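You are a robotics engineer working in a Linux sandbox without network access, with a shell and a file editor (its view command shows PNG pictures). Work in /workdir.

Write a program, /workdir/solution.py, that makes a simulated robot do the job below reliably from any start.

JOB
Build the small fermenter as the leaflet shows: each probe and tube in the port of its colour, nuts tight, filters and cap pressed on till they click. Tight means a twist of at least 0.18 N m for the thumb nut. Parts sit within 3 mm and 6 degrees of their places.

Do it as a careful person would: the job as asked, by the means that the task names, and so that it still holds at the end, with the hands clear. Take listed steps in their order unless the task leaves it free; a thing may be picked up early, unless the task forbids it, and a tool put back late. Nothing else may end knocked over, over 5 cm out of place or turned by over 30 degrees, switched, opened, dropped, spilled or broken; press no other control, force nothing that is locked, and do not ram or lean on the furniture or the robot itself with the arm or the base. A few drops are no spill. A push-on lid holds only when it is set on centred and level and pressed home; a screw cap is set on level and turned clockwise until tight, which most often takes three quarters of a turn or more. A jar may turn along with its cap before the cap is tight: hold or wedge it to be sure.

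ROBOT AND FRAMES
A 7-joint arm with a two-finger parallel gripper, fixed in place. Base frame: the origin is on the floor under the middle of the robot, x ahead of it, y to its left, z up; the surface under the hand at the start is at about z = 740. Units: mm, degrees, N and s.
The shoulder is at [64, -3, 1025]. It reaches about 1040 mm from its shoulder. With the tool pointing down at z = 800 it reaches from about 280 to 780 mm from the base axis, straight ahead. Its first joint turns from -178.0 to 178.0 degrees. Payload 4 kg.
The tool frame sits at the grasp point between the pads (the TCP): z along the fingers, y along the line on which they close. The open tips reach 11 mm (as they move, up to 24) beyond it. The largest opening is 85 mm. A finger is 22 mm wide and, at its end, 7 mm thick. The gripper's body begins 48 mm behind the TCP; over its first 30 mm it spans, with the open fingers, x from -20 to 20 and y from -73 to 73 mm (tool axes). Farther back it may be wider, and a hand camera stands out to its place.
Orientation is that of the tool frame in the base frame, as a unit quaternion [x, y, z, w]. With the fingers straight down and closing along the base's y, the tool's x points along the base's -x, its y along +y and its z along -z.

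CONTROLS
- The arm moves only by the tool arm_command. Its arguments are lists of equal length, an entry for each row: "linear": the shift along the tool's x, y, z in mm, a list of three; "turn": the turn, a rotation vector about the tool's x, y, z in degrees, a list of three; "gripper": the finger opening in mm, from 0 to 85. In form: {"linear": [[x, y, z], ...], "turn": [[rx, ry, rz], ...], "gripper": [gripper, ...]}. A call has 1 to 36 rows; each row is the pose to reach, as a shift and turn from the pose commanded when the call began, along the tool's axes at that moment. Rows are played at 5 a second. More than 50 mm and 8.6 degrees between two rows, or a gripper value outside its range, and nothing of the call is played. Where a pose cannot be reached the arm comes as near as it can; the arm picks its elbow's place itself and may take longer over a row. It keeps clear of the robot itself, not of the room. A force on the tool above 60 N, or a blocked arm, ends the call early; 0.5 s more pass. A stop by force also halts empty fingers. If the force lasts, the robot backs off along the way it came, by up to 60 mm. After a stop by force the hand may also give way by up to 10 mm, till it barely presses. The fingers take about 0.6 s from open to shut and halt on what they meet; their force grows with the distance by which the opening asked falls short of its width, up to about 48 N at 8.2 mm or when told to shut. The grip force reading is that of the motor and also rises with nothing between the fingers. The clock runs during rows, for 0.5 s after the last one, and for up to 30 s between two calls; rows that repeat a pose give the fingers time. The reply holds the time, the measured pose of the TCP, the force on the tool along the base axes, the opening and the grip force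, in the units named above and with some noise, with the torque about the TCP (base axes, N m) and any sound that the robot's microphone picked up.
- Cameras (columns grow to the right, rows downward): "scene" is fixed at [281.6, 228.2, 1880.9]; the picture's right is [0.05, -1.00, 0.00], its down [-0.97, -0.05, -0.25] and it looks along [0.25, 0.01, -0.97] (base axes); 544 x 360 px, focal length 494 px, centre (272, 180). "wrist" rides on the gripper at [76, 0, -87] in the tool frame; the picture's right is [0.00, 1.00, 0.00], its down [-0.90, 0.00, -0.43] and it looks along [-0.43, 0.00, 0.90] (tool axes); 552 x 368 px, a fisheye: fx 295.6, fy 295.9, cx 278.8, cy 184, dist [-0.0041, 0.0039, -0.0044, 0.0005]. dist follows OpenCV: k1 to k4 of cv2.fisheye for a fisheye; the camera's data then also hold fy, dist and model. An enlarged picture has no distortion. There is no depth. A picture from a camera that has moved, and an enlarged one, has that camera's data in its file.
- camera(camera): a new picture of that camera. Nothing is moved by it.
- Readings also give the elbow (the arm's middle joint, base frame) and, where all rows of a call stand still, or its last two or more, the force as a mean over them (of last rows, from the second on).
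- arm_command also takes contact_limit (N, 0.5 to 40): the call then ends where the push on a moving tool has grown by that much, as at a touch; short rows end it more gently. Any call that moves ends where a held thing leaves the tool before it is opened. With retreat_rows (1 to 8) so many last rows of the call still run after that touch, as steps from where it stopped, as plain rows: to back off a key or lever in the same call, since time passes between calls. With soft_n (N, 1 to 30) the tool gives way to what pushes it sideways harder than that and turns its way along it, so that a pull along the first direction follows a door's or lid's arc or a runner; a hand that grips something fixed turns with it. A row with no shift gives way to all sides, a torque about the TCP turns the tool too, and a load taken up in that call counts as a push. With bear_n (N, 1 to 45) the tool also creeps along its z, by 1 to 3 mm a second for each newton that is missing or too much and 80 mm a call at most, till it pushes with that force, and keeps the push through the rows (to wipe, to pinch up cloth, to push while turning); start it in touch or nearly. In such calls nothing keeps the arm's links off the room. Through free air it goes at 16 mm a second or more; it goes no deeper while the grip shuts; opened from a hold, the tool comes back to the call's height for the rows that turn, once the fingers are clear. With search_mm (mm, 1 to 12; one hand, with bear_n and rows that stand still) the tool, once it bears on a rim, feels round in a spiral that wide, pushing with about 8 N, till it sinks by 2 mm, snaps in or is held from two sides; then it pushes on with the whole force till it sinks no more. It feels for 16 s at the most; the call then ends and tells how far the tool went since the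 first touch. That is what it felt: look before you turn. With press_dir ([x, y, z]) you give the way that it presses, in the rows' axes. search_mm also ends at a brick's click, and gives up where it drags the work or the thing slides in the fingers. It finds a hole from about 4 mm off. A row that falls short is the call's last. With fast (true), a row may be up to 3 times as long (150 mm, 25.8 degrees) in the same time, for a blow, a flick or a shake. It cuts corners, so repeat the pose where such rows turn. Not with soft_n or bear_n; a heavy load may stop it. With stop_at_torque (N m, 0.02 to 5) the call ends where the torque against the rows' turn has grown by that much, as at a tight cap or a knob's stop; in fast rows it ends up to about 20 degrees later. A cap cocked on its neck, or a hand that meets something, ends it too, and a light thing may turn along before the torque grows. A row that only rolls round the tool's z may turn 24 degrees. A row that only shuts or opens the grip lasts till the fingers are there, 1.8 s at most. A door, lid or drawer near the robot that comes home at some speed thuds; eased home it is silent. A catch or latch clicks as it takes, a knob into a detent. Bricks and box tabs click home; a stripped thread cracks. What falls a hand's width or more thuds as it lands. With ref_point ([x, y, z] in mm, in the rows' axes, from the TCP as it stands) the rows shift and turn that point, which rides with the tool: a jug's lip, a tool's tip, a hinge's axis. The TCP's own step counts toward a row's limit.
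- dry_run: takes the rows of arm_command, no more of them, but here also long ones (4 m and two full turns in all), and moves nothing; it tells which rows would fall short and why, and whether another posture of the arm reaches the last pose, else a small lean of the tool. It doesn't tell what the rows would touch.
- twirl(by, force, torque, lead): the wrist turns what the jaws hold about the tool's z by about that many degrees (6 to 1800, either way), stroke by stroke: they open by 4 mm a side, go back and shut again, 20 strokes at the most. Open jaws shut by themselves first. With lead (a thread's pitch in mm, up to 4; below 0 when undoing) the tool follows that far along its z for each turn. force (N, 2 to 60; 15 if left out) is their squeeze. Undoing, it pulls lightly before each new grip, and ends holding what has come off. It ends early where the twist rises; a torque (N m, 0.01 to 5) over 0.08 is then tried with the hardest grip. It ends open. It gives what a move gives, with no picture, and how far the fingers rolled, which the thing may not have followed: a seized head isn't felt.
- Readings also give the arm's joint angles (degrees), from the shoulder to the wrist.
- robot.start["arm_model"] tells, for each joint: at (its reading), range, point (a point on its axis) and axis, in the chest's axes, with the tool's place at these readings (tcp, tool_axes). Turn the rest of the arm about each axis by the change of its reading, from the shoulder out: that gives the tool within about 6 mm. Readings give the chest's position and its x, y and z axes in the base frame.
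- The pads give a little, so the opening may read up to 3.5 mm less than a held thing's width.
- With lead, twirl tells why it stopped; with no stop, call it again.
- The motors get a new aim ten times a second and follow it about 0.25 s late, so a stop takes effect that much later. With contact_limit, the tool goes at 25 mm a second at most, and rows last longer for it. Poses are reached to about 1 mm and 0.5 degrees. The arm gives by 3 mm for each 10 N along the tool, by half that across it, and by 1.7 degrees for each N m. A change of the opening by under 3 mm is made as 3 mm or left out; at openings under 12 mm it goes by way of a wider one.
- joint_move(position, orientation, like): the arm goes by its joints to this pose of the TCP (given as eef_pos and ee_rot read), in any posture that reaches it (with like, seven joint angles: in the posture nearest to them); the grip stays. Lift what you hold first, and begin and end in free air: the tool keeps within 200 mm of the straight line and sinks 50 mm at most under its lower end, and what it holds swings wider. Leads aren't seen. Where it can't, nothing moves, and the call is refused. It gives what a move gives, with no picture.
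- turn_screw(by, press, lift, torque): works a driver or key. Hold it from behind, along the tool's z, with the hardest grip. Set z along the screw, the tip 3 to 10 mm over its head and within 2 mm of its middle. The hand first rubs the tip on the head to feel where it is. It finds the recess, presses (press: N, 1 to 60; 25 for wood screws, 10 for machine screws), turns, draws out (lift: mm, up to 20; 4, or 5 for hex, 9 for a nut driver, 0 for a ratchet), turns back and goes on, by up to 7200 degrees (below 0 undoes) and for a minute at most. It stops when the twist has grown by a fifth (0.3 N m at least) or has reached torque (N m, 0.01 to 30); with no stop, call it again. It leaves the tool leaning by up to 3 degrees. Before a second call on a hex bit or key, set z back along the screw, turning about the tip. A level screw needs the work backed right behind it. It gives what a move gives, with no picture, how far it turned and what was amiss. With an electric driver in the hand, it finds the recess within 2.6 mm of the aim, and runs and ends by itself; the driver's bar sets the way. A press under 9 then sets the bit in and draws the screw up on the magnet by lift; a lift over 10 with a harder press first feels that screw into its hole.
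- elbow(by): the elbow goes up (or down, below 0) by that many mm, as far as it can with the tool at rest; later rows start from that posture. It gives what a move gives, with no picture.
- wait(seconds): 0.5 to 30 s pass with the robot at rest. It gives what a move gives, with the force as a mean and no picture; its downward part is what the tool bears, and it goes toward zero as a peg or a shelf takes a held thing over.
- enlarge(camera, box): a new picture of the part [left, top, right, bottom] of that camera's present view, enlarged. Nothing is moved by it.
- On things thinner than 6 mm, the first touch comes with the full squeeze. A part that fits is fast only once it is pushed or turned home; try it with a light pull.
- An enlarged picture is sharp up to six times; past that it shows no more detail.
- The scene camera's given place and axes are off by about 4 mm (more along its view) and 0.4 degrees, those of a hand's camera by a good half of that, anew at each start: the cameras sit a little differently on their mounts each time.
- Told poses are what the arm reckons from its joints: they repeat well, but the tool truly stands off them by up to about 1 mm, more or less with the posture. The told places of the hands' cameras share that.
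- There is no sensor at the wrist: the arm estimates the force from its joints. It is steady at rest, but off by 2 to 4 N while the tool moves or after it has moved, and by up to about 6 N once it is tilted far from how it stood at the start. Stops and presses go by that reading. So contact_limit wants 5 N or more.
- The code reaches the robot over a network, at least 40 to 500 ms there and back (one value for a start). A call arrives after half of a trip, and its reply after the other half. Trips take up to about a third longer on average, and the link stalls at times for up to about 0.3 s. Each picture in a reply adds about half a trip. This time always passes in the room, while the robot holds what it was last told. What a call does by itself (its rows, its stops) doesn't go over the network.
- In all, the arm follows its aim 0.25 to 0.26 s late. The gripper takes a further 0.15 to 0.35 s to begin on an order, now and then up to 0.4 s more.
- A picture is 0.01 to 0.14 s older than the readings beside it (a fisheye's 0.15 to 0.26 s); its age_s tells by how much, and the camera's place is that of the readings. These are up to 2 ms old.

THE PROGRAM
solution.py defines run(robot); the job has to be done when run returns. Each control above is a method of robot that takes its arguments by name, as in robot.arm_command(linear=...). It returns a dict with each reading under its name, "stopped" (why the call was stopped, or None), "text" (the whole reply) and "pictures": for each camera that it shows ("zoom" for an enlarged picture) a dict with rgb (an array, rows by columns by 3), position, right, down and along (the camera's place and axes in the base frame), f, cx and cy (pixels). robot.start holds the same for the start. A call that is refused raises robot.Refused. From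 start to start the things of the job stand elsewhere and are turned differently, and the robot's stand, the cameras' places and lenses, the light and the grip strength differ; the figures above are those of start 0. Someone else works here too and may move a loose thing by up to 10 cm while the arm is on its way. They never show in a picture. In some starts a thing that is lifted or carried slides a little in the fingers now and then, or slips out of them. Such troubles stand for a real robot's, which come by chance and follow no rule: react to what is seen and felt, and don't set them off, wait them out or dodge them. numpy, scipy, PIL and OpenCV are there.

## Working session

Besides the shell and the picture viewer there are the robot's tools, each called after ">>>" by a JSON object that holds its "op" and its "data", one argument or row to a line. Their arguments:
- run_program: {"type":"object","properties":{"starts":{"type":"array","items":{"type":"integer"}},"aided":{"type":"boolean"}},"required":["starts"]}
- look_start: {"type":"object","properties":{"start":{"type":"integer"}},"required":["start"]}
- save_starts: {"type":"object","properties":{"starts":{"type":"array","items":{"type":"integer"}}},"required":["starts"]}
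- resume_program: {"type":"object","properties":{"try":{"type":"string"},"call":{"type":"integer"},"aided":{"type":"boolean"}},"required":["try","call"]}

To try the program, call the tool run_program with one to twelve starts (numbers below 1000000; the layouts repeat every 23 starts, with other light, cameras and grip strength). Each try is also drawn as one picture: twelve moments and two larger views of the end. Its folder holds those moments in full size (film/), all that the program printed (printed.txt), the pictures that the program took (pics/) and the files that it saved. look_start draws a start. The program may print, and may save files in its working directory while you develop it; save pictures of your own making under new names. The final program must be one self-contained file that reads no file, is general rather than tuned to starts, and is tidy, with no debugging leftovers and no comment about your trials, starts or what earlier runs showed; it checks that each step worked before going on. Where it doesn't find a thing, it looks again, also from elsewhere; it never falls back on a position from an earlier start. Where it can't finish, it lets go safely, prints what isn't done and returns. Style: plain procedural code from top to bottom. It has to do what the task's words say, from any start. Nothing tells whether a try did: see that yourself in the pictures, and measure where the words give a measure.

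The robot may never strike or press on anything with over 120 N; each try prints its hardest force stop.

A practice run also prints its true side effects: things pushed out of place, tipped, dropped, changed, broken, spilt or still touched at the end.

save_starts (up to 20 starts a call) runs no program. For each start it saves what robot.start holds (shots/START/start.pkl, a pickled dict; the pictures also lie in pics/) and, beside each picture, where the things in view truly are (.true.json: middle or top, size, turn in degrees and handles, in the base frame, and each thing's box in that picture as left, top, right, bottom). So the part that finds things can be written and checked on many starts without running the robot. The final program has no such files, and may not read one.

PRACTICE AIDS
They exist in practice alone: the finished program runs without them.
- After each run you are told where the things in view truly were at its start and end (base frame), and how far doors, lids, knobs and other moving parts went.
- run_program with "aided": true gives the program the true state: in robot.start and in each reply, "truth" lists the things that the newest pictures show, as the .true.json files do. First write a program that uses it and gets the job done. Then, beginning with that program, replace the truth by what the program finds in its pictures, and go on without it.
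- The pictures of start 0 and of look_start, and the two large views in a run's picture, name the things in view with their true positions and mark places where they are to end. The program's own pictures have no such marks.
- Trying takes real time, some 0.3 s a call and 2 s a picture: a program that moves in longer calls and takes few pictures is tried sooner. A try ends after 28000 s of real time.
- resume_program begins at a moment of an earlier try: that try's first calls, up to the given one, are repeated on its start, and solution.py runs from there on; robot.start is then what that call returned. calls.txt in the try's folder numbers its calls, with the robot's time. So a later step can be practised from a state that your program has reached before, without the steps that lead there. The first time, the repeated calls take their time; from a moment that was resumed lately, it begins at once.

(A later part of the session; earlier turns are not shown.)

View /workdir/v.png

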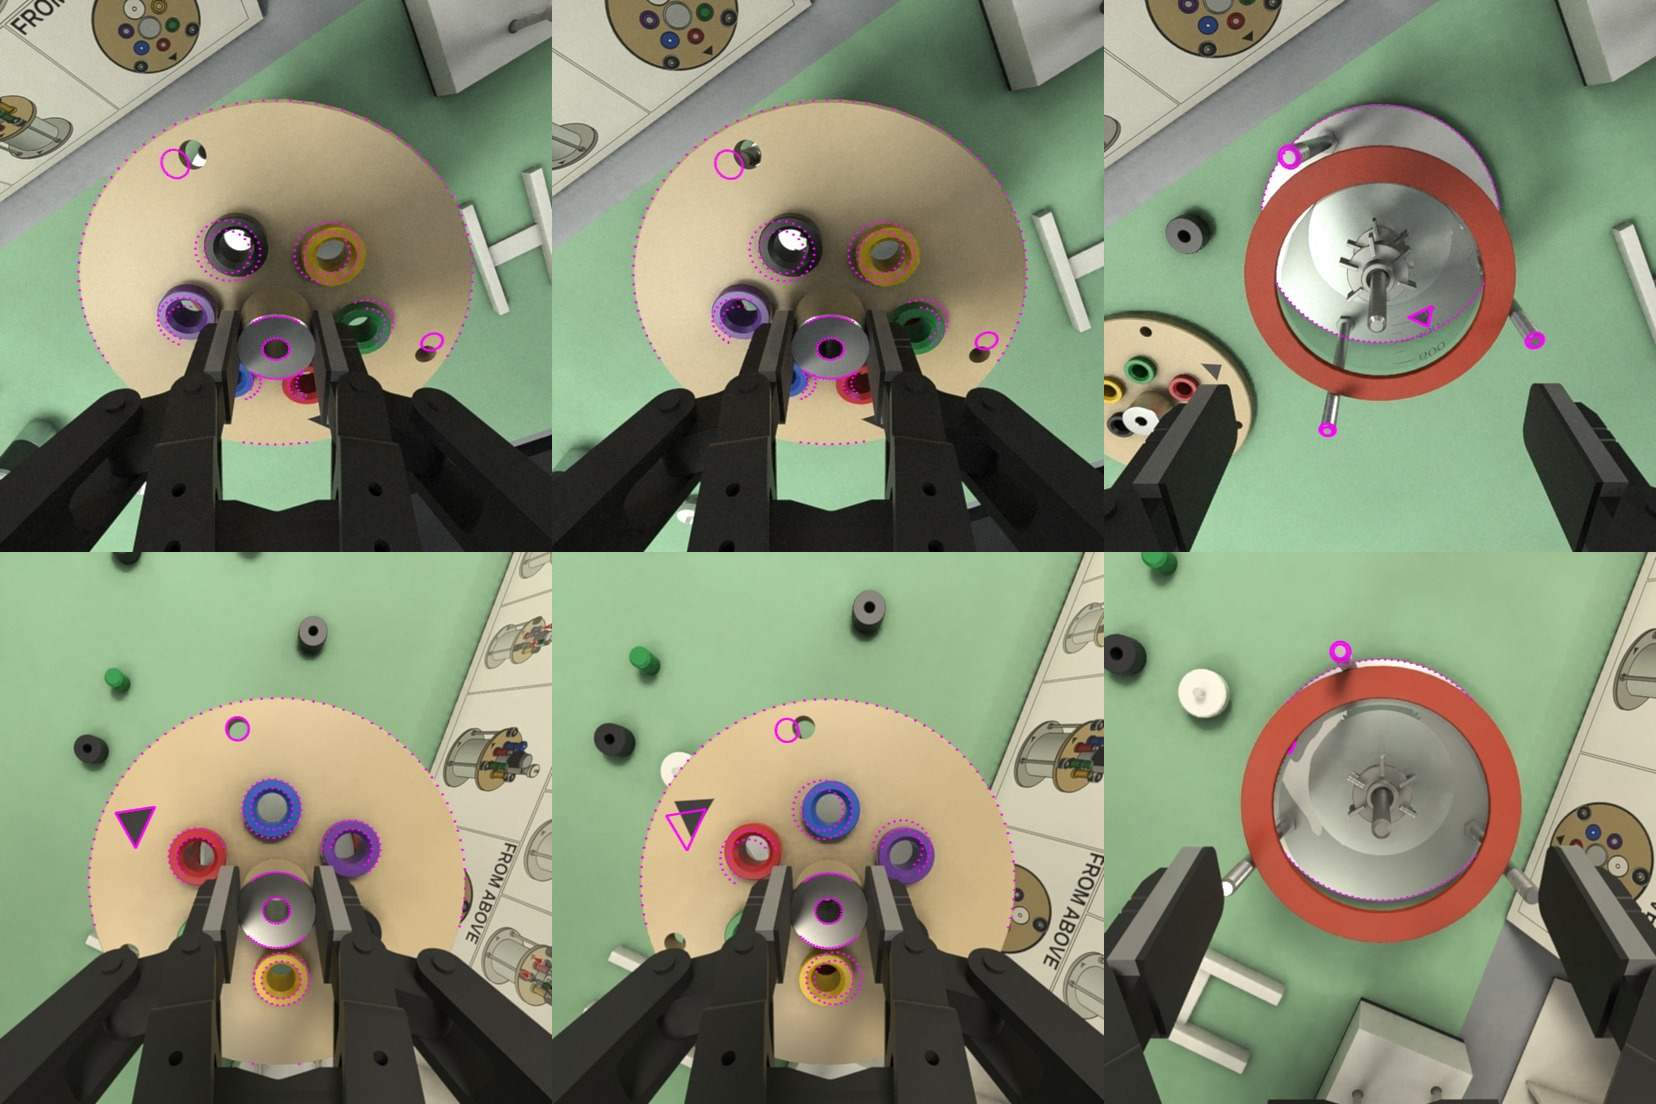

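```bash
cd /workdir; wc -l dev/p*.py; cat dev/p0_head.py
```

```text
  122 dev/p0_head.py
  295 dev/p1_motion.py
  174 dev/p2_edges.py
  192 dev/p3_find.py
  333 dev/p4_close.py
  255 dev/p5_hand.py
  345 dev/p6_job.py
   14 dev/pk.py
   32 dev/plan_test.py
 1762 total
"""Builds the small fermenter in the order of its leaflet. Units: mm, degrees, N."""
import functools
import itertools

import cv2
import numpy as np
from scipy.optimize import least_squares
from scipy.spatial.transform import Rotation

EAST, NORTH, UP = np.eye(3)
LEVEL = np.eye(3)
TABLE = 740.0

SHOULDER = np.array([60.0, 0.0, 1025.0])
UPPER_ARM, FOREARM, HAND_LENGTH = 420.8, 314.4, 309.5
LONGEST_STRETCH = 722.0
STAND_HEIGHT, SIDE_ROOM = 310.0, 100.0

# Ranges of log lightness, log red/green and log blue/green, once the mat has set the white balance.
MAT_TINT = np.array([-0.19, 0.0, -0.17])
COLOURS = {
    "mat": [(-1.0, 0.3), (-0.26, -0.12), (-0.23, -0.11)],
    "metal": [(-1.3, 0.8), (-0.07, 0.05), (-0.08, 0.10)],
    "white": [(-0.2, 0.8), (-0.06, 0.05), (-0.08, 0.10)],
    "black": [(-2.0, -0.3), (-0.07, 0.07), (-0.10, 0.08)],
    "tan": [(-0.6, 0.5), (0.06, 0.18), (-0.25, -0.10)],
    "red": [(-1.5, 0.2), (0.35, 1.5), (-0.3, 0.1)],
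    "green": [(-1.5, -0.2), (-1.0, -0.26), (-0.7, -0.22)],
    "yellow": [(-1.2, 0.3), (0.0, 0.3), (-1.4, -0.35)],
    "purple": [(-1.5, 0.1), (0.08, 0.6), (0.2, 0.9)],
    "blue": [(-1.5, 0.3), (-0.7, -0.05), (0.15, 0.9)],
}

# Parts are turned shapes, given as (radius, height over the foot): the outer profile, the bore and the rims that
# show as edges. A patch is (inner radius, outer radius, height, colour) of a face seen from above.
PROBE = dict(outer=[(4.5, 0), (6, 2), (6, 75), (8.8, 75), (8.8, 103.3), (8, 105), (5, 105), (5, 112)],
             rims=[(6, 2.3), (8.8, 75), (8.8, 103.3), (8, 105), (5, 105), (4.6, 112.3)])
SOCKET, SOCKET_BORE = [(8.4, 0.2), (5.1, 0), (3.1, 2)], [(5.1, 0), (3.1, 2), (3.1, 9), (-1, 9)]
SHAPES = {
    "vessel": dict(outer=[(85, 0), (85, 12), (11, 12), (11, 39.3)],
                   rims=[(84.25, 12), (11, 39.3), (7.1, 40), (4.1, 37)], patch=(70, 82, 12, "metal")),
    "plate": dict(outer=[(82.5, 0), (82.5, 10), (15, 10), (15, 32)],
                  rims=[(82.5, 10), (14.5, 32), (5, 32)], patch=(52, 62, 10, "tan")),
    "gasket": dict(outer=[(67, 0), (67, 5)], bore=[(52, 0), (52, 5)],
                   rims=[(67, 5), (52, 5)], patch=(54, 65, 5, "red")),
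    "motor": dict(outer=[(19, 0), (19, 69.8), (16.5, 72)],
                  rims=[(16.5, 72), (19, 69.8), (19, 66), (19, 29.5), (19, 0.2)], patch=(0, 14, 72, "metal")),
    "impeller": dict(outer=[(9, 0), (9, 7), (17, 7), (17, 9), (9, 9), (9, 18)], bore=[(4.5, 0), (4.5, 16), (6.5, 18)],
                     rims=[(17, 9), (9, 18), (6.5, 18), (4.5, 16)], patch=(7, 16, 11, "metal")),
    "nut": dict(outer=[(13, 0), (13, 14.5), (12.5, 15)], bore=[(4.4, 0), (4.4, 14.5), (4.9, 15)],
                rims=[(13, 14.5), (12.55, 15), (4.85, 15), (4.4, 14.5), (13, 0)], patch=(6, 11.5, 15, "black")),
    "white filter": dict(outer=[(8.5, 0), (8.5, 10), (15, 10), (16, 11), (16, 18), (15, 19), (3, 19), (3, 26.5)],
                         rims=[(16, 18), (15, 19), (16, 11), (3.1, 19), (3, 26), (8.5, 10), *SOCKET],
                         bore=SOCKET_BORE, patch=(4, 14, 19, "white")),
    "blue filter": dict(outer=[(8.5, 0), (8.5, 10), (12, 10), (13, 11), (13, 18), (12, 19), (3, 19), (3, 26.5)],
                        rims=[(13, 18), (12, 19), (13, 11), (3.1, 19), (3, 26), (8.5, 10), *SOCKET],
                        bore=SOCKET_BORE, patch=(6, 11.5, 19, "blue")),
    "sleeve": dict(outer=[(9, 0), (9, 19.5), (8.5, 20)], bore=[(4.4, 0), (4.4, 18), (6.5, 20)],
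                   rims=[(9, 19.5), (6.5, 20), (4.4, 18), (9, 0.5)], patch=(6.5, 8.2, 20, "white")),
    "cap": dict(outer=[(8.5, 0), (8.5, 16), (6.5, 18)], bore=SOCKET_BORE,
                rims=[(8.5, 16), (6.5, 18), (8.5, 10.5), *SOCKET], patch=(0, 8, 14, "green")),
    "shaft": dict(outer=[(2.5, 0), (4, 1.5), (4, 132.5), (2.5, 134)], rims=[(4, 1.5), (4, 132.5), (2.5, 134)]),
    "purple probe": dict(PROBE, patch=(0, 8, 92, "purple")),
    "yellow probe": dict(PROBE, patch=(0, 8, 92, "yellow")),
    "red probe": dict(PROBE, patch=(0, 8, 92, "red")),
    "condenser": dict(outer=[(4.5, 0), (6, 2), (6, 30), (11, 30), (11, 78), (11.5, 78), (11.5, 85), (10.6, 86),
                             (3, 86), (3, 95)],
                      rims=[(6, 2), (11, 30), (11, 42.3), (11.5, 78), (10.6, 86), (3, 94), (1.8, 95)],
                      patch=(0, 10, 84, "black")),
    "harvest tube": dict(outer=[(3, 0), (3, 61), (6, 67), (6, 85), (8.9, 85), (8.9, 106), (8, 107), (3, 107), (3, 116)],
                         rims=[(3, 1), (3, 61), (8.9, 85), (8.9, 106), (8, 107), (3, 114.7), (1.8, 116)],
                         patch=(0, 8, 97, "green")),
    "sparger": dict(outer=[(3, 0), (3, 76), (6, 82), (6, 100), (8.9, 100), (8.9, 121), (8, 122), (3, 122), (3, 131)],
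                    rims=[(3, 1), (3, 76), (8.9, 100), (8.9, 121), (8, 122), (3, 129.7), (1.8, 131)],
                    patch=(0, 8, 112, "blue")),
}
LOOSE = {"plate": 1, "vessel": 1, "gasket": 1, "blue filter": 1, "cap": 1, "white filter": 1, "nut": 3, "motor": 1,
         "impeller": 2, "sleeve": 1}
# Holes of the rack, as (away from the front row, along the rows) from the shaft's hole.
RACK = {"shaft": (0, 0), "harvest tube": (0, 48), "condenser": (0, -48), "sparger": (48, 72), "red probe": (48, 24),
        "yellow probe": (48, -24), "purple probe": (48, -72)}
RACK_FLOOR, RACK_TOP, GASKET_STAND = 5.0, 35.0, 12.0
# Angles round the plate, from its triangle.
PORTS = {"red probe": 0, "harvest tube": 60, "yellow probe": 120, "condenser": 180, "purple probe": 240, "sparger": 300}
STUDS = (50, 180, 310)
PORT_CIRCLE, STUD_CIRCLE = 37.0, 72.0
# Where the fingers take a part: its width there, and the height of their tips over its foot.
GRIPS = {"shaft": (8, 104), "impeller": (44, 2.5), "sleeve": (18, 3), "gasket": (15, -1), "plate": (30, 17),
         "nut": (26, 3), "purple probe": (18, 82), "yellow probe": (18, 82), "red probe": (18, 82),
         "condenser": (22.5, 62), "harvest tube": (18, 88), "sparger": (18, 103), "motor": (38, 46),
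         "cap": (17, 4), "white filter": (32, 9), "blue filter": (26, 9)}
# Parts that may topple: the tilts at which they come to rest, their colour and the heights between which it shows,
# and the height on their axis at which the fingers then take them.
FALLEN = {"shaft": ((90,), "metal", [(0, 134)], 116), "sleeve": ((90,), "white", [(0, 20)], 14),
          "nut": ((90,), "black", [(0, 15)], 12), "purple probe": ((88,), "purple", [(75, 105)], 90),
          "yellow probe": ((88,), "yellow", [(75, 105)], 90), "red probe": ((88,), "red", [(75, 105)], 90),
          "condenser": ((90,), "black", [(30, 42), (78, 86)], 72), "harvest tube": ((86,), "green", [(85, 107)], 96),
          "sparger": ((87,), "blue", [(100, 122)], 111), "motor": ((90,), "black", [(30, 66)], 50),
          "cap": ((90, 180), "green", [(0, 18)], 14), "white filter": ((56, 90, 150), "white", [(0, 26)], 14.5),
          "blue filter": ((68, 90, 142), "blue", [(0, 19)], 14.5)}
# The steps of the leaflet: the part, the angle and radius of its seat round the vessel's axis, the seat's height over
# the table, the way from first touch down to the seat, and how far the part may slide down there by itself.
STEPS = [("shaft", 0, 0, 16, 24, 0), ("impeller", 0, 0, 40, 110, 66), ("sleeve", 0, 0, 58, 92, 48),
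         ("impeller", 0, 0, 78, 72, 30), ("gasket", 0, 0, 105, 31, 9), ("plate", 0, 0, 110, 40, 0)]
STEPS += [("nut", angle, STUD_CIRCLE, 127, 9, 0) for angle in STUDS]
STEPS += [(kind, PORTS[kind], PORT_CIRCLE, 126 - stem, stem, 0) for kind, stem in (
    ("purple probe", 75), ("yellow probe", 75), ("red probe", 75), ("condenser", 30), ("harvest tube", 85), ("sparger", 100))]
STEPS += [("motor", 0, 0, 121, 29, 0), ("cap", PORTS["harvest tube"], PORT_CIRCLE, 149, 8, 0),
          ("white filter", PORTS["condenser"], PORT_CIRCLE, 183, 8, 0),
          ("blue filter", PORTS["sparger"], PORT_CIRCLE, 149, 8, 0)]
# Push-on parts, with the height of the face that the finger tips press on and the opening for it.
PUSH_ON = {"cap": (18, 0), "white filter": (19, 12), "blue filter": (19, 12)}
# A nut's thread; the twist that stops a stroke, and the turn by which the fingers then draw it up till they slip.
PITCH, THREAD_RUN, TIGHT, PROOF = 1.25, 7.0, 0.25, 25.0
HOVER = 22.0
# A part counts as seen where its edges agree with a picture by SEEN, and as beyond doubt from CLEAR on.
SEEN, CLEAR = 0.33, 0.45
LEANS = (0, 3, 6, 10, -8, 15, 20, -16, 25, 30, 35, 40, 50)

STATE = {}
```

```bash
cd /workdir; cat dev/p1_motion.py dev/p2_edges.py
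```

```text
# ---------------------------------------------------------------- geometry of the arm and the hand

def unit(vectors):
    vectors = np.asarray(vectors, float)
    return vectors / np.maximum(np.linalg.norm(vectors, axis=-1, keepdims=True), 1e-9)


def spin(degrees):
    return Rotation.from_euler("z", degrees, degrees=True).as_matrix()


def polar(radius, degrees, z=0.0):
    return np.array([radius * np.cos(np.radians(degrees)), radius * np.sin(np.radians(degrees)), z])


def bearing(vector):
    return float(np.degrees(np.arctan2(vector[1], vector[0])))


def wrap(degrees):
    return (degrees + 180.0) % 360.0 - 180.0


def span(a, b):
    """Distance between two places as seen from above."""
    return float(np.hypot(a[0] - b[0], a[1] - b[1]))


def hand_frame(heading, lean):
    """Fingers down, leaning toward the heading; the camera is on that side too."""
    return spin(heading) @ Rotation.from_euler("y", -lean, degrees=True).as_matrix() @ np.diag([1.0, -1.0, -1.0])


def stretch(position, frame):
    return float(np.linalg.norm(position - HAND_LENGTH * frame[:, 2] - SHOULDER))


def posture(position, frame):
    """Joint angles for a pose, with the elbow straight up."""
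    wrist = position - HAND_LENGTH * frame[:, 2] - SHOULDER
    reach = np.linalg.norm(wrist)
    elbow = np.arccos(np.clip((reach ** 2 - UPPER_ARM ** 2 - FOREARM ** 2) / (2 * UPPER_ARM * FOREARM), -1, 1))
    shoulder = np.arccos(wrist[2] / reach) - np.arctan2(FOREARM * np.sin(elbow), UPPER_ARM + FOREARM * np.cos(elbow))
    forearm = spin(bearing(wrist)) @ Rotation.from_euler("y", shoulder + elbow).as_matrix()
    m = forearm.T @ frame @ spin(180)
    return np.degrees([np.radians(bearing(wrist)), shoulder, 0.0, elbow, -np.arctan2(m[1, 2], m[0, 2]),
                       np.arccos(np.clip(m[2, 2], -1, 1)), -np.arctan2(m[2, 1], -m[2, 0])])


def pose_of(joints):
    """The pose for joint angles, with the elbow straight up."""
    upper = Rotation.from_euler("ZY", joints[:2], degrees=True).as_matrix()
    forearm = upper @ Rotation.from_euler("y", joints[3], degrees=True).as_matrix()
    frame = forearm @ Rotation.from_euler("ZYZ", joints[4:] * [-1, 1, -1], degrees=True).as_matrix() @ spin(180)
    return SHOULDER + UPPER_ARM * upper[:, 2] + FOREARM * forearm[:, 2] + HAND_LENGTH * frame[:, 2], frame


def awkwardness(position, frame):
    """Zero for an easy pose, growing toward the limits of the arm and infinite beyond them."""
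    reach, joints = stretch(position, frame), posture(position, frame)
    if not 260 < reach < LONGEST_STRETCH or abs(joints[4]) > 100 or joints[5] > 112 or abs(joints[6]) > 165:
        return np.inf
    return (max(0.0, reach - 680) / 15) ** 2 + (max(0.0, 30 - joints[5]) / 8) ** 2 \
        + (joints[4] / 50) ** 2 + (joints[6] / 130) ** 2


def tip_depth(opening):
    """How far the finger tips stand beyond the TCP."""
    return float(np.sqrt(57.5 ** 2 - (opening / 2 - 5.7) ** 2) - 33.0)


def block(x, y, z, step):
    """Points on the faces of a box."""
    axes = [np.linspace(a, b, int(abs(b - a) / step) + 2) for a, b in (x, y, z)]
    points = np.stack(np.meshgrid(*axes), -1).reshape(-1, 3)
    return points[sum((points[:, i] == axes[i][0]) | (points[:, i] == axes[i][-1]) for i in range(3)) > 0]


@functools.lru_cache(maxsize=None)
def hand_points(opening):
    """Points on the skin of the hand, in the tool frame."""
    tip, half = tip_depth(opening), opening / 2
    side = [block((-11, 11), (half, half + 7), (tip - 7, tip), 3.5),
            block((-11, 11), (half, half + 13.5), (tip - 38, tip - 7), 4.5),
            block((-14, 14), (half, half + 31), (tip - 56, tip - 43), 6),
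            block((-14, 14), (half, half + 15), (tip - 43, tip - 38), 6)]
    for share in np.linspace(0.2, 1, 5):
        y, z = (half + 7) * (1 - share) + 13 * share, (tip - 44) * (1 - share) - 77 * share
        side.append(block((-19.5, 19.5), (y - 6.5, y + 6.5), (z - 3, z + 3), 6.5))
        y, z = (half + 25) * (1 - share) + 61 * share, (tip - 50) * (1 - share) - 68 * share
        side.append(block((-14, 14), (y - 7, y + 7), (z - 4, z + 4), 7))
    side = np.vstack(side)
    return np.vstack([side, side * [1, -1, 1], block((-20, 20), (-20, 20), (-60, -48), 5),
                      block((-20, 20), (-43, 43), (-95, -60), 10), block((-56, 38), (-38, 38), (-135, -80), 14),
                      block((62, 99), (-15, 15), (-118, -77), 10), block((-48, 76), (-50, 50), (-350, -135), 30)])


def clearance(points, columns):
    """Least distance from points to upright tubes (x, y, inner radius, outer radius, top) and the room."""
    near, far, right, left = STATE["mat"]
    x, y, height = (points - TABLE * UP).T
    leaflet = far + 5 + 0.5 * height - x
    behind_rack = np.maximum(far + 40 - x, y - (left - 690))
    corner = np.maximum(far - 38 - x, left - 215 - y)
    stands = np.maximum(np.minimum(leaflet, np.minimum(behind_rack, corner)), height - STAND_HEIGHT)
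    least = min(stands.min(), np.min(y - right + SIDE_ROOM), np.min(np.maximum(left + 20 - y, height - 150)))
    middle = points.mean(0)
    size = np.max(np.hypot(*(points - middle)[:, :2].T))
    for x, y, inner, outer, top in columns:
        low = points[points[:, 2] < top + 25]
        if len(low) and span(middle, (x, y)) < size + outer + 25:
            r = np.hypot(low[:, 0] - x, low[:, 1] - y)
            aside, above = np.maximum(r - outer, inner - r if inner else -np.inf), low[:, 2] - top
            gaps = np.where((aside > 0) & (above > 0), np.hypot(aside, above), np.maximum(aside, above))
            least = min(least, gaps.min())
    return float(least)


def hand_clearance(position, frame, opening, columns):
    """The room round the hand at a pose, and round what it holds."""
    points = hand_points(round(opening))
    if STATE["held"]:
        foot, axes = STATE["held"]["grip"]
        skin = [polar(r, a, z) for r, z in SHAPES[STATE["held"]["kind"]]["outer"] for a in range(0, 360, 30)]
        points = np.vstack([points, foot + skin @ axes.T])
    return clearance(position + points @ frame.T, columns)


# ---------------------------------------------------------------- moving

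def aim_here():
    """Let the pose read stand in for the commanded one, after a call that chose its own end."""
    STATE["aim"], STATE["aim_frame"] = STATE["position"].copy(), STATE["frame"].copy()


def note(reply):
    """Keep the readings of a reply, and notice a part that has left the fingers."""
    STATE["reading"] = reply
    STATE["position"] = np.array(reply["eef_pos"], float)
    STATE["frame"] = Rotation.from_quat(reply["ee_rot"]).as_matrix()
    STATE["heard"] += " " + str(reply.get("heard") or "")
    astray = np.linalg.norm(STATE["position"] - STATE["aim"]) > 12 + np.linalg.norm(reply["force"])
    if astray or reply["stopped"] and "row's line" not in reply["text"]:
        aim_here()
    if STATE["held"] and reply["opening"] < STATE["opening"] + 2.5:
        raise LookupError("the %s slipped out of the fingers" % STATE["held"]["kind"])
    return reply


def play(shifts, turns, **options):
    """Play rows that are given as shifts and rotation vectors along the base axes."""
    axes, share = STATE["aim_frame"], 1.0
    reply = STATE["robot"].arm_command(linear=(shifts @ axes).tolist(), turn=(turns @ axes).tolist(),
                                       gripper=[STATE["opening"]] * len(shifts), **options)
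    if "row's line" in reply["text"]:
        share = (reply["eef_pos"] - STATE["aim"]) @ shifts[-1] / max(shifts[-1] @ shifts[-1], 1e-6)
    STATE["aim"] = STATE["aim"] + share * shifts[-1]
    STATE["aim_frame"] = Rotation.from_rotvec(np.clip(share, 0, 1) * turns[-1], degrees=True).as_matrix() @ axes
    return note(reply)


def move(position=None, frame=None, opening=None, step=30.0, rest=0, **options):
    """Go straight to a pose, in rows of at most step mm, and stay for some rows more."""
    shift = np.zeros(3) if position is None else position - STATE["aim"]
    turn = np.zeros(3) if frame is None else Rotation.from_matrix(frame @ STATE["aim_frame"].T).as_rotvec(degrees=True)
    STATE["opening"] = STATE["opening"] if opening is None else float(np.clip(opening, 0, 85))
    count = int(np.clip(np.ceil(max(np.linalg.norm(shift) / step, np.linalg.norm(turn) / 6.0)), 1, 36 - rest))
    shares = np.concatenate([np.arange(1, count + 1) / count, np.ones(rest)])[:, None]
    return play(shares * shift, shares * turn, **options)


def turn_about(point, degrees, sink=0.0, pace=8.4, **options):
    """Turn the hand about the upright line through a point, pace degrees a row, and let it sink meanwhile."""
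    count = max(1, int(np.ceil(abs(degrees) / pace)))
    shares, arm = np.arange(1, count + 1) / count, STATE["aim"] - point
    shifts = np.array([spin(share * degrees) @ arm - arm - share * sink * UP for share in shares])
    return play(shifts, shares[:, None] * degrees * UP, **options)


def swing(position, frame):
    """Go to a pose in free air by the joints, with the elbow up; by a straight move if that is refused."""
    try:
        reply = STATE["robot"].joint_move(position=position.tolist(), like=posture(position, frame).tolist(),
                                          orientation=Rotation.from_matrix(frame).as_quat().tolist())
    except STATE["robot"].Refused:
        return move(position, frame, step=40.0)
    STATE["aim"], STATE["aim_frame"] = position, frame
    return note(reply)


def gate(position, frame, height):
    """The place at travelling height over a position, drawn toward the robot as far as reach demands."""
    place = np.array([position[0], position[1], max(height, position[2])])
    wrist, limit = place - HAND_LENGTH * frame[:, 2] - SHOULDER, np.clip(stretch(position, frame), 705, LONGEST_STRETCH)
    excess = np.hypot(wrist[0], wrist[1]) - np.sqrt(max(limit ** 2 - wrist[2] ** 2, 300.0 ** 2))
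    return place - max(excess, 0.0) * unit(wrist * [1, 1, 0])


def gates(position, frame):
    """The two ends of a swing from here to a pose, as low as is safe."""
    columns = obstacles()
    lowest = max([TABLE + 140] + [column[4] for column in columns]) + 70
    for height in np.arange(lowest, TABLE + 520, 25.0):
        start, end = gate(STATE["aim"], STATE["aim_frame"], height), gate(position, frame, height)
        way = [pose_of(q) for q in np.linspace(posture(start, STATE["aim_frame"]), posture(end, frame), 14)]
        rooms = [hand_clearance(*pose, STATE["opening"], columns) for pose in way]
        floor = min(hand_clearance(*pose, STATE["opening"], [(0, 0, 0, 2000, lowest - 70)]) for pose in way[::13])
        if min(rooms) > 22 and floor > 22:
            break
    return start, end


def travel(position, frame, opening=None):
    """Rise over everything on the mat, swing across and come down to a pose."""
    position = np.array(position, float)
    for _ in range(3):
        start, end = gates(position, frame)
        below = STATE["aim"]
        if np.linalg.norm(start - below) > 3 and move(start, step=40.0)["force"][2] < -15:
            move(below, step=10.0)
            raise RuntimeError("the hand was held back on its way up")
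        swing(end, frame)
        if np.linalg.norm(STATE["position"] - end) < 10:
            if opening is not None and abs(opening - STATE["opening"]) > 0.5:
                move(opening=opening, rest=2)
            move(position, frame, step=35.0, rest=2)
            if np.linalg.norm(STATE["position"] - position) < 6:
                return
        move(gates(*STATE["park"])[0], step=30.0)
        swing(*STATE["park"])
    raise RuntimeError("the arm did not get where it was sent")


# ---------------------------------------------------------------- taking pictures

def corrected(pic, correction):
    """A wrist picture with its camera moved by a shift and a turn, given along the camera's own axes."""
    axes = np.array(pic["told"][1:]).T
    turned = axes @ Rotation.from_rotvec(correction[3:6], degrees=True).as_matrix()
    return dict(pic, position=pic["told"][0] + axes @ correction[:3],
                right=turned[:, 0], down=turned[:, 1], along=turned[:, 2])


def enlarged(box):
    """An enlarged wrist picture; the camera's place in it also gives the newest pose of the hand."""
    pic = dict(STATE["robot"].enlarge(camera="wrist", box=[int(round(v)) for v in box])["pictures"]["zoom"])
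    pic["told"] = [np.array(pic[key], float) for key in ("position", "right", "down", "along")]
    pic["opening"], pic["held"] = round(STATE["reading"]["opening"]), STATE["held"] and STATE["held"]["kind"]
    STATE["frame"] = Rotation.from_matrix(np.array(pic["told"][1:]).T @ STATE["camera_axes"].T).as_matrix()
    STATE["position"] = pic["told"][0] - STATE["frame"] @ STATE["camera_place"]
    follow_hand()
    return corrected(pic, STATE["correction"])


def snap(point, radius):
    """An enlarged wrist picture of the ball of that radius round a point."""
    lens = STATE["robot"].start["pictures"]["wrist"]
    height, width = lens["rgb"].shape[:2]
    ray = STATE["camera_axes"].T @ (STATE["frame"].T @ (point - STATE["position"]) - STATE["camera_place"])
    angle = np.arctan2(np.hypot(ray[0], ray[1]), ray[2])
    middle = np.array([lens["cx"], lens["cy"]]) + lens["f"] * angle * unit(ray[:2])
    half = np.clip(lens["f"] * np.arcsin(min(0.9, radius / np.linalg.norm(ray))), width / 12, height / 2)
    middle = np.clip(middle, half, [width - half, height - half])
    return enlarged([*(middle - half), *(middle + half)])


def view_pose(point, distance, swivel=0.0):
    """A pose from which the wrist camera sees a point as nearly from above as the arm allows."""
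    best = (np.inf, None, None)
    outward = bearing(point - SHOULDER)
    for slant, ahead in itertools.product(range(-15, 50, 5), (8, 16, 0)):
        eye = point + distance * (UP * np.cos(np.radians(slant)) - polar(np.sin(np.radians(slant)), outward))
        for lean in range(0, 50, 4):
            frame = hand_frame(outward + swivel, lean)
            ray = STATE["camera_axes"].T @ frame.T @ unit(point - eye)
            above = np.degrees(np.arctan2(-ray[1], ray[2]))
            position = eye - frame @ STATE["camera_place"]
            if abs(above - ahead) <= 2 and abs(ray[0]) < 0.55:
                cost = awkwardness(position, frame) + (slant / 12) ** 2 + ((above - 10) / 12) ** 2
                if cost < best[0] and hand_clearance(position, frame, 85, obstacles()) > 20:
                    best = (cost, position, frame)
    return best[1:]


def look_from_above(point, distance, radius, swivel=0.0):
    """Bring the hand over a point and take a picture; None if there is no such view."""
    point = np.array(point, float)
    for farther in (1.0, 1.2, 1.5):
        position, frame = view_pose(point, distance * farther, swivel)
        if position is not None:
            travel(position, frame, opening=None if STATE["held"] else 85.0)
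            return snap(point, radius)
    return None


# ---------------------------------------------------------------- edges in pictures

def project(pic, points):
    """Pixel places of base-frame points in an undistorted picture."""
    q = (np.asarray(points, float) - pic["position"]) @ np.array([pic["right"], pic["down"], pic["along"]]).T
    return q[..., :2] / np.maximum(q[..., 2:], 1.0) * pic["f"] + [pic["cx"], pic["cy"]]


def sample(image, uv):
    """Values of an image at pixel places; zero outside it."""
    flat = (np.asarray(uv).reshape(-1, 2) - 0.5).astype(np.float32)
    count = len(flat)
    flat = np.concatenate([flat, np.zeros((-count % 1024, 2), np.float32)]).reshape(-1, 1024, 2)
    values = cv2.remap(image, flat, None, cv2.INTER_LINEAR)
    return values.reshape((-1,) + image.shape[2:])[:count].reshape(np.shape(uv)[:-1] + image.shape[2:])


def pixels_per_mm(pic, point):
    return pic["f"] / ((np.asarray(point) - pic["position"]) @ pic["along"])


def edge_field(pic, blur):
    """Edge direction (as a doubled angle) at each pixel, near 1 in length on a clear edge."""
    key = ("edges", round(blur, 1))
    if key not in pic:
        light = np.log(pic["rgb"].astype(np.float32) + 25.0)
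        grey = light.mean(2, keepdims=True)
        smooth = cv2.GaussianBlur(grey + 1.5 * (light - grey), (0, 0), key[1])
        gx = cv2.Scharr(smooth, cv2.CV_32F, 1, 0) / 32
        gy = cv2.Scharr(smooth, cv2.CV_32F, 0, 1) / 32
        field = np.dstack([(gx * gx - gy * gy).sum(2), 2 * (gx * gy).sum(2)])
        size = np.sqrt(np.hypot(field[..., 0], field[..., 1])) + 1e-9
        reach = 2 * int(1.5 * blur + 0.5) + 1
        peak = cv2.dilate(size, cv2.getStructuringElement(cv2.MORPH_ELLIPSE, (reach, reach)))
        floor = max(3.0 * np.percentile(size, 30), 0.015 / blur)
        pic[key] = (field / (size * (peak + floor))[..., None]).astype(np.float32)
    return pic[key]


def inside(shape, foot, axis, points):
    """Which points lie in the material of a turned shape."""
    rel = points - foot
    z = rel @ axis
    r = np.sqrt(np.maximum((rel * rel).sum(-1) - z * z, 0.0))
    outer = np.array(shape["outer"], float)
    solid = (z > outer[0, 1] + 0.1) & (z < outer[-1, 1] - 0.1) & (r < np.interp(z, outer[:, 1], outer[:, 0]) - 0.1)
    if "bore" in shape:
        bore = np.array(shape["bore"], float)
        solid &= r > np.interp(z, bore[:, 1], bore[:, 0]) + 0.1
    return solid


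def unhidden(edges, eye, solids):
    """The edge points that none of the solids, each (shape, foot, axis), hides from the eye."""
    rays = unit(eye - edges[:, :3])
    steps = np.concatenate([np.arange(0.5, 6, 0.5), np.arange(6, 40, 1.5), np.arange(40, 130, 4.0)])
    points = edges[:, None, :3] + rays[:, None] * steps[:, None]
    seen = np.ones(len(edges), bool)
    for shape, foot, axis in solids:
        seen &= ~inside(shape, foot, axis, points).any(1)
    return edges[seen]


def circle(centre, radius, axis=UP, spacing=1.2):
    """Edge points of a circle: rows of place and direction."""
    a = unit(np.cross(axis, [1.0, 0.0, 0.0] if abs(axis[0]) < 0.9 else UP))
    b = np.cross(axis, a)
    turn = np.linspace(0, 2 * np.pi, int(np.clip(2 * np.pi * radius / spacing, 20, 120)), endpoint=False)[:, None]
    return np.hstack([centre + radius * (a * np.cos(turn) + b * np.sin(turn)), b * np.cos(turn) - a * np.sin(turn)])


def segment(start, end, spacing=1.2):
    """Edge points of a straight line."""
    length = np.linalg.norm(end - start)
    count = max(2, int(length / spacing))
    share = (np.arange(count)[:, None] + 0.5) / count
    return np.hstack([start + share * (end - start), np.tile((end - start) / length, (count, 1))])


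def outline(shape, foot, axis, eye):
    """The edges of a turned shape that show from the eye: its rims and the flanks of its cylinders."""
    foot = np.asarray(foot, float)
    edges = [circle(foot + z * axis, r, axis) for r, z in shape["rims"]]
    toward = eye - foot - ((eye - foot) @ axis) * axis
    distance = np.linalg.norm(toward)
    for (r0, z0), (r1, z1) in zip(shape["outer"], shape["outer"][1:]):
        if r0 == r1 and z1 - z0 > 3 and distance > 1.2 * r0:
            steep = np.clip(abs((eye - foot) @ axis - z1) / distance, 1.0, 6.0)
            ahead = toward / distance
            for sign in (-1, 1):
                flank = r0 * (ahead * r0 / distance + sign * np.cross(axis, ahead) * np.sqrt(1 - (r0 / distance) ** 2))
                edges.append(segment(foot + z0 * axis + flank, foot + z1 * axis + flank, 1.2 * steep))
    return unhidden(np.vstack(edges), eye, [(shape, foot, axis)])


def edge_directions(pic, edges):
    """Pixel places of edge points and their normals, plain and as doubled angles."""
    uv = project(pic, edges[:, :3])
    along = unit(project(pic, edges[:, :3] + 0.05 * edges[:, 3:]) - uv)
    normal = np.stack([along[:, 1], -along[:, 0]], 1)
    return uv, normal, np.stack([normal[:, 0] ** 2 - normal[:, 1] ** 2, 2 * normal[:, 0] * normal[:, 1]], 1)


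def in_view(pic, edges, border=3):
    uv = project(pic, edges[:, :3])
    height, width = pic["rgb"].shape[:2]
    return edges[(uv > border).all(1) & (uv < [width - border, height - border]).all(1)]


def agreement(pic, edges, blur=1.0):
    """How well the picture shows these edges, from about 0 to 1."""
    edges = in_view(pic, edges)
    if len(edges) < 10:
        return 0.0
    uv, _, doubled = edge_directions(pic, edges)
    return float((sample(edge_field(pic, blur), uv) * doubled).sum(1).mean())


def best_shift(pic, edges, first, second, reach):
    """The shift within reach along two directions that lays the edges best on the picture."""
    if len(edges) < 10:
        return np.zeros(3)
    edges = edges[np.linspace(0, len(edges) - 1, min(len(edges), 260)).astype(int)]
    scale = pixels_per_mm(pic, edges[:, :3].mean(0))
    step = max(1.3 / scale, reach / 40, 0.25)
    grid = np.arange(-int(reach / step), int(reach / step) + 1) * step
    shifts = (grid[:, None, None] * first + grid[None, :, None] * second).reshape(-1, 3)
    shifts = shifts[np.linalg.norm(shifts, axis=1) <= reach]
    doubled = edge_directions(pic, edges)[2]
    field = edge_field(pic, max(1.0, 0.8 * step * scale))
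    scores = (sample(field, project(pic, edges[None, :, :3] + shifts[:, None])) * doubled).sum(2).mean(1)
    return shifts[np.argmax(scores)]


def best_twist(pic, edges, centre, freedoms, spreads, blur):
    """The small motion (shift, rotation vector in degrees about centre) that lays the edges best on the picture.

    Each freedom is a row of six numbers, and its spread says how far the thing may well be off that way."""
    edges = in_view(pic, edges)
    freedoms = np.array(freedoms, float)
    if len(edges) < 10:
        return np.zeros(6)
    uv, normal, doubled = edge_directions(pic, edges)
    moved = [edges[:, :3] + 0.01 * (f[:3] + np.cross(np.radians(f[3:]), edges[:, :3] - centre)) for f in freedoms]
    slopes = np.stack([(project(pic, p) - uv) / 0.01 for p in moved], 2)
    across = np.einsum("nik,ni->nk", slopes, normal)
    stiffness = 0.002 / np.array(spreads, float) ** 2
    values, vectors = np.linalg.eigh(across.T @ across / len(edges) + np.diag(stiffness) * 10)
    count = len(freedoms)
    pattern = np.array([p for p in itertools.product((0, -1, 1), repeat=count) if np.count_nonzero(p) <= 2])
    pattern = pattern @ (vectors / np.sqrt(values)).T
    field, best, step = edge_field(pic, blur), np.zeros(count), 0.8 * blur
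    for _ in range(80):
        tries = best + step * pattern
        scores = (sample(field, uv + np.einsum("nik,tk->tni", slopes, tries)) * doubled).sum(2).mean(1)
        pick = int(np.argmax(scores - tries ** 2 @ stiffness))
        best = tries[pick]
        step *= 0.5 if pick == 0 else 1.0
        if step < 0.03:
            break
    return best @ freedoms


def fit(pic, model, foot, frame, freedoms, spreads, reach, plane=(EAST, NORTH)):
    """Fit a model, a function of foot and frame that gives edges. Returns foot, frame and agreement."""
    foot = np.array(foot, float)
    for width in (reach, 3.0) if reach > 8 else (reach,) if reach > 0 else ():
        foot = foot + best_shift(pic, model(foot, frame), plane[0], plane[1], width)
    for blur in (1.8, 1.0):
        twist = best_twist(pic, model(foot, frame), foot, freedoms, spreads, blur)
        foot, frame = foot + twist[:3], Rotation.from_rotvec(twist[3:], degrees=True).as_matrix() @ frame
    return foot, frame, agreement(pic, model(foot, frame))
```

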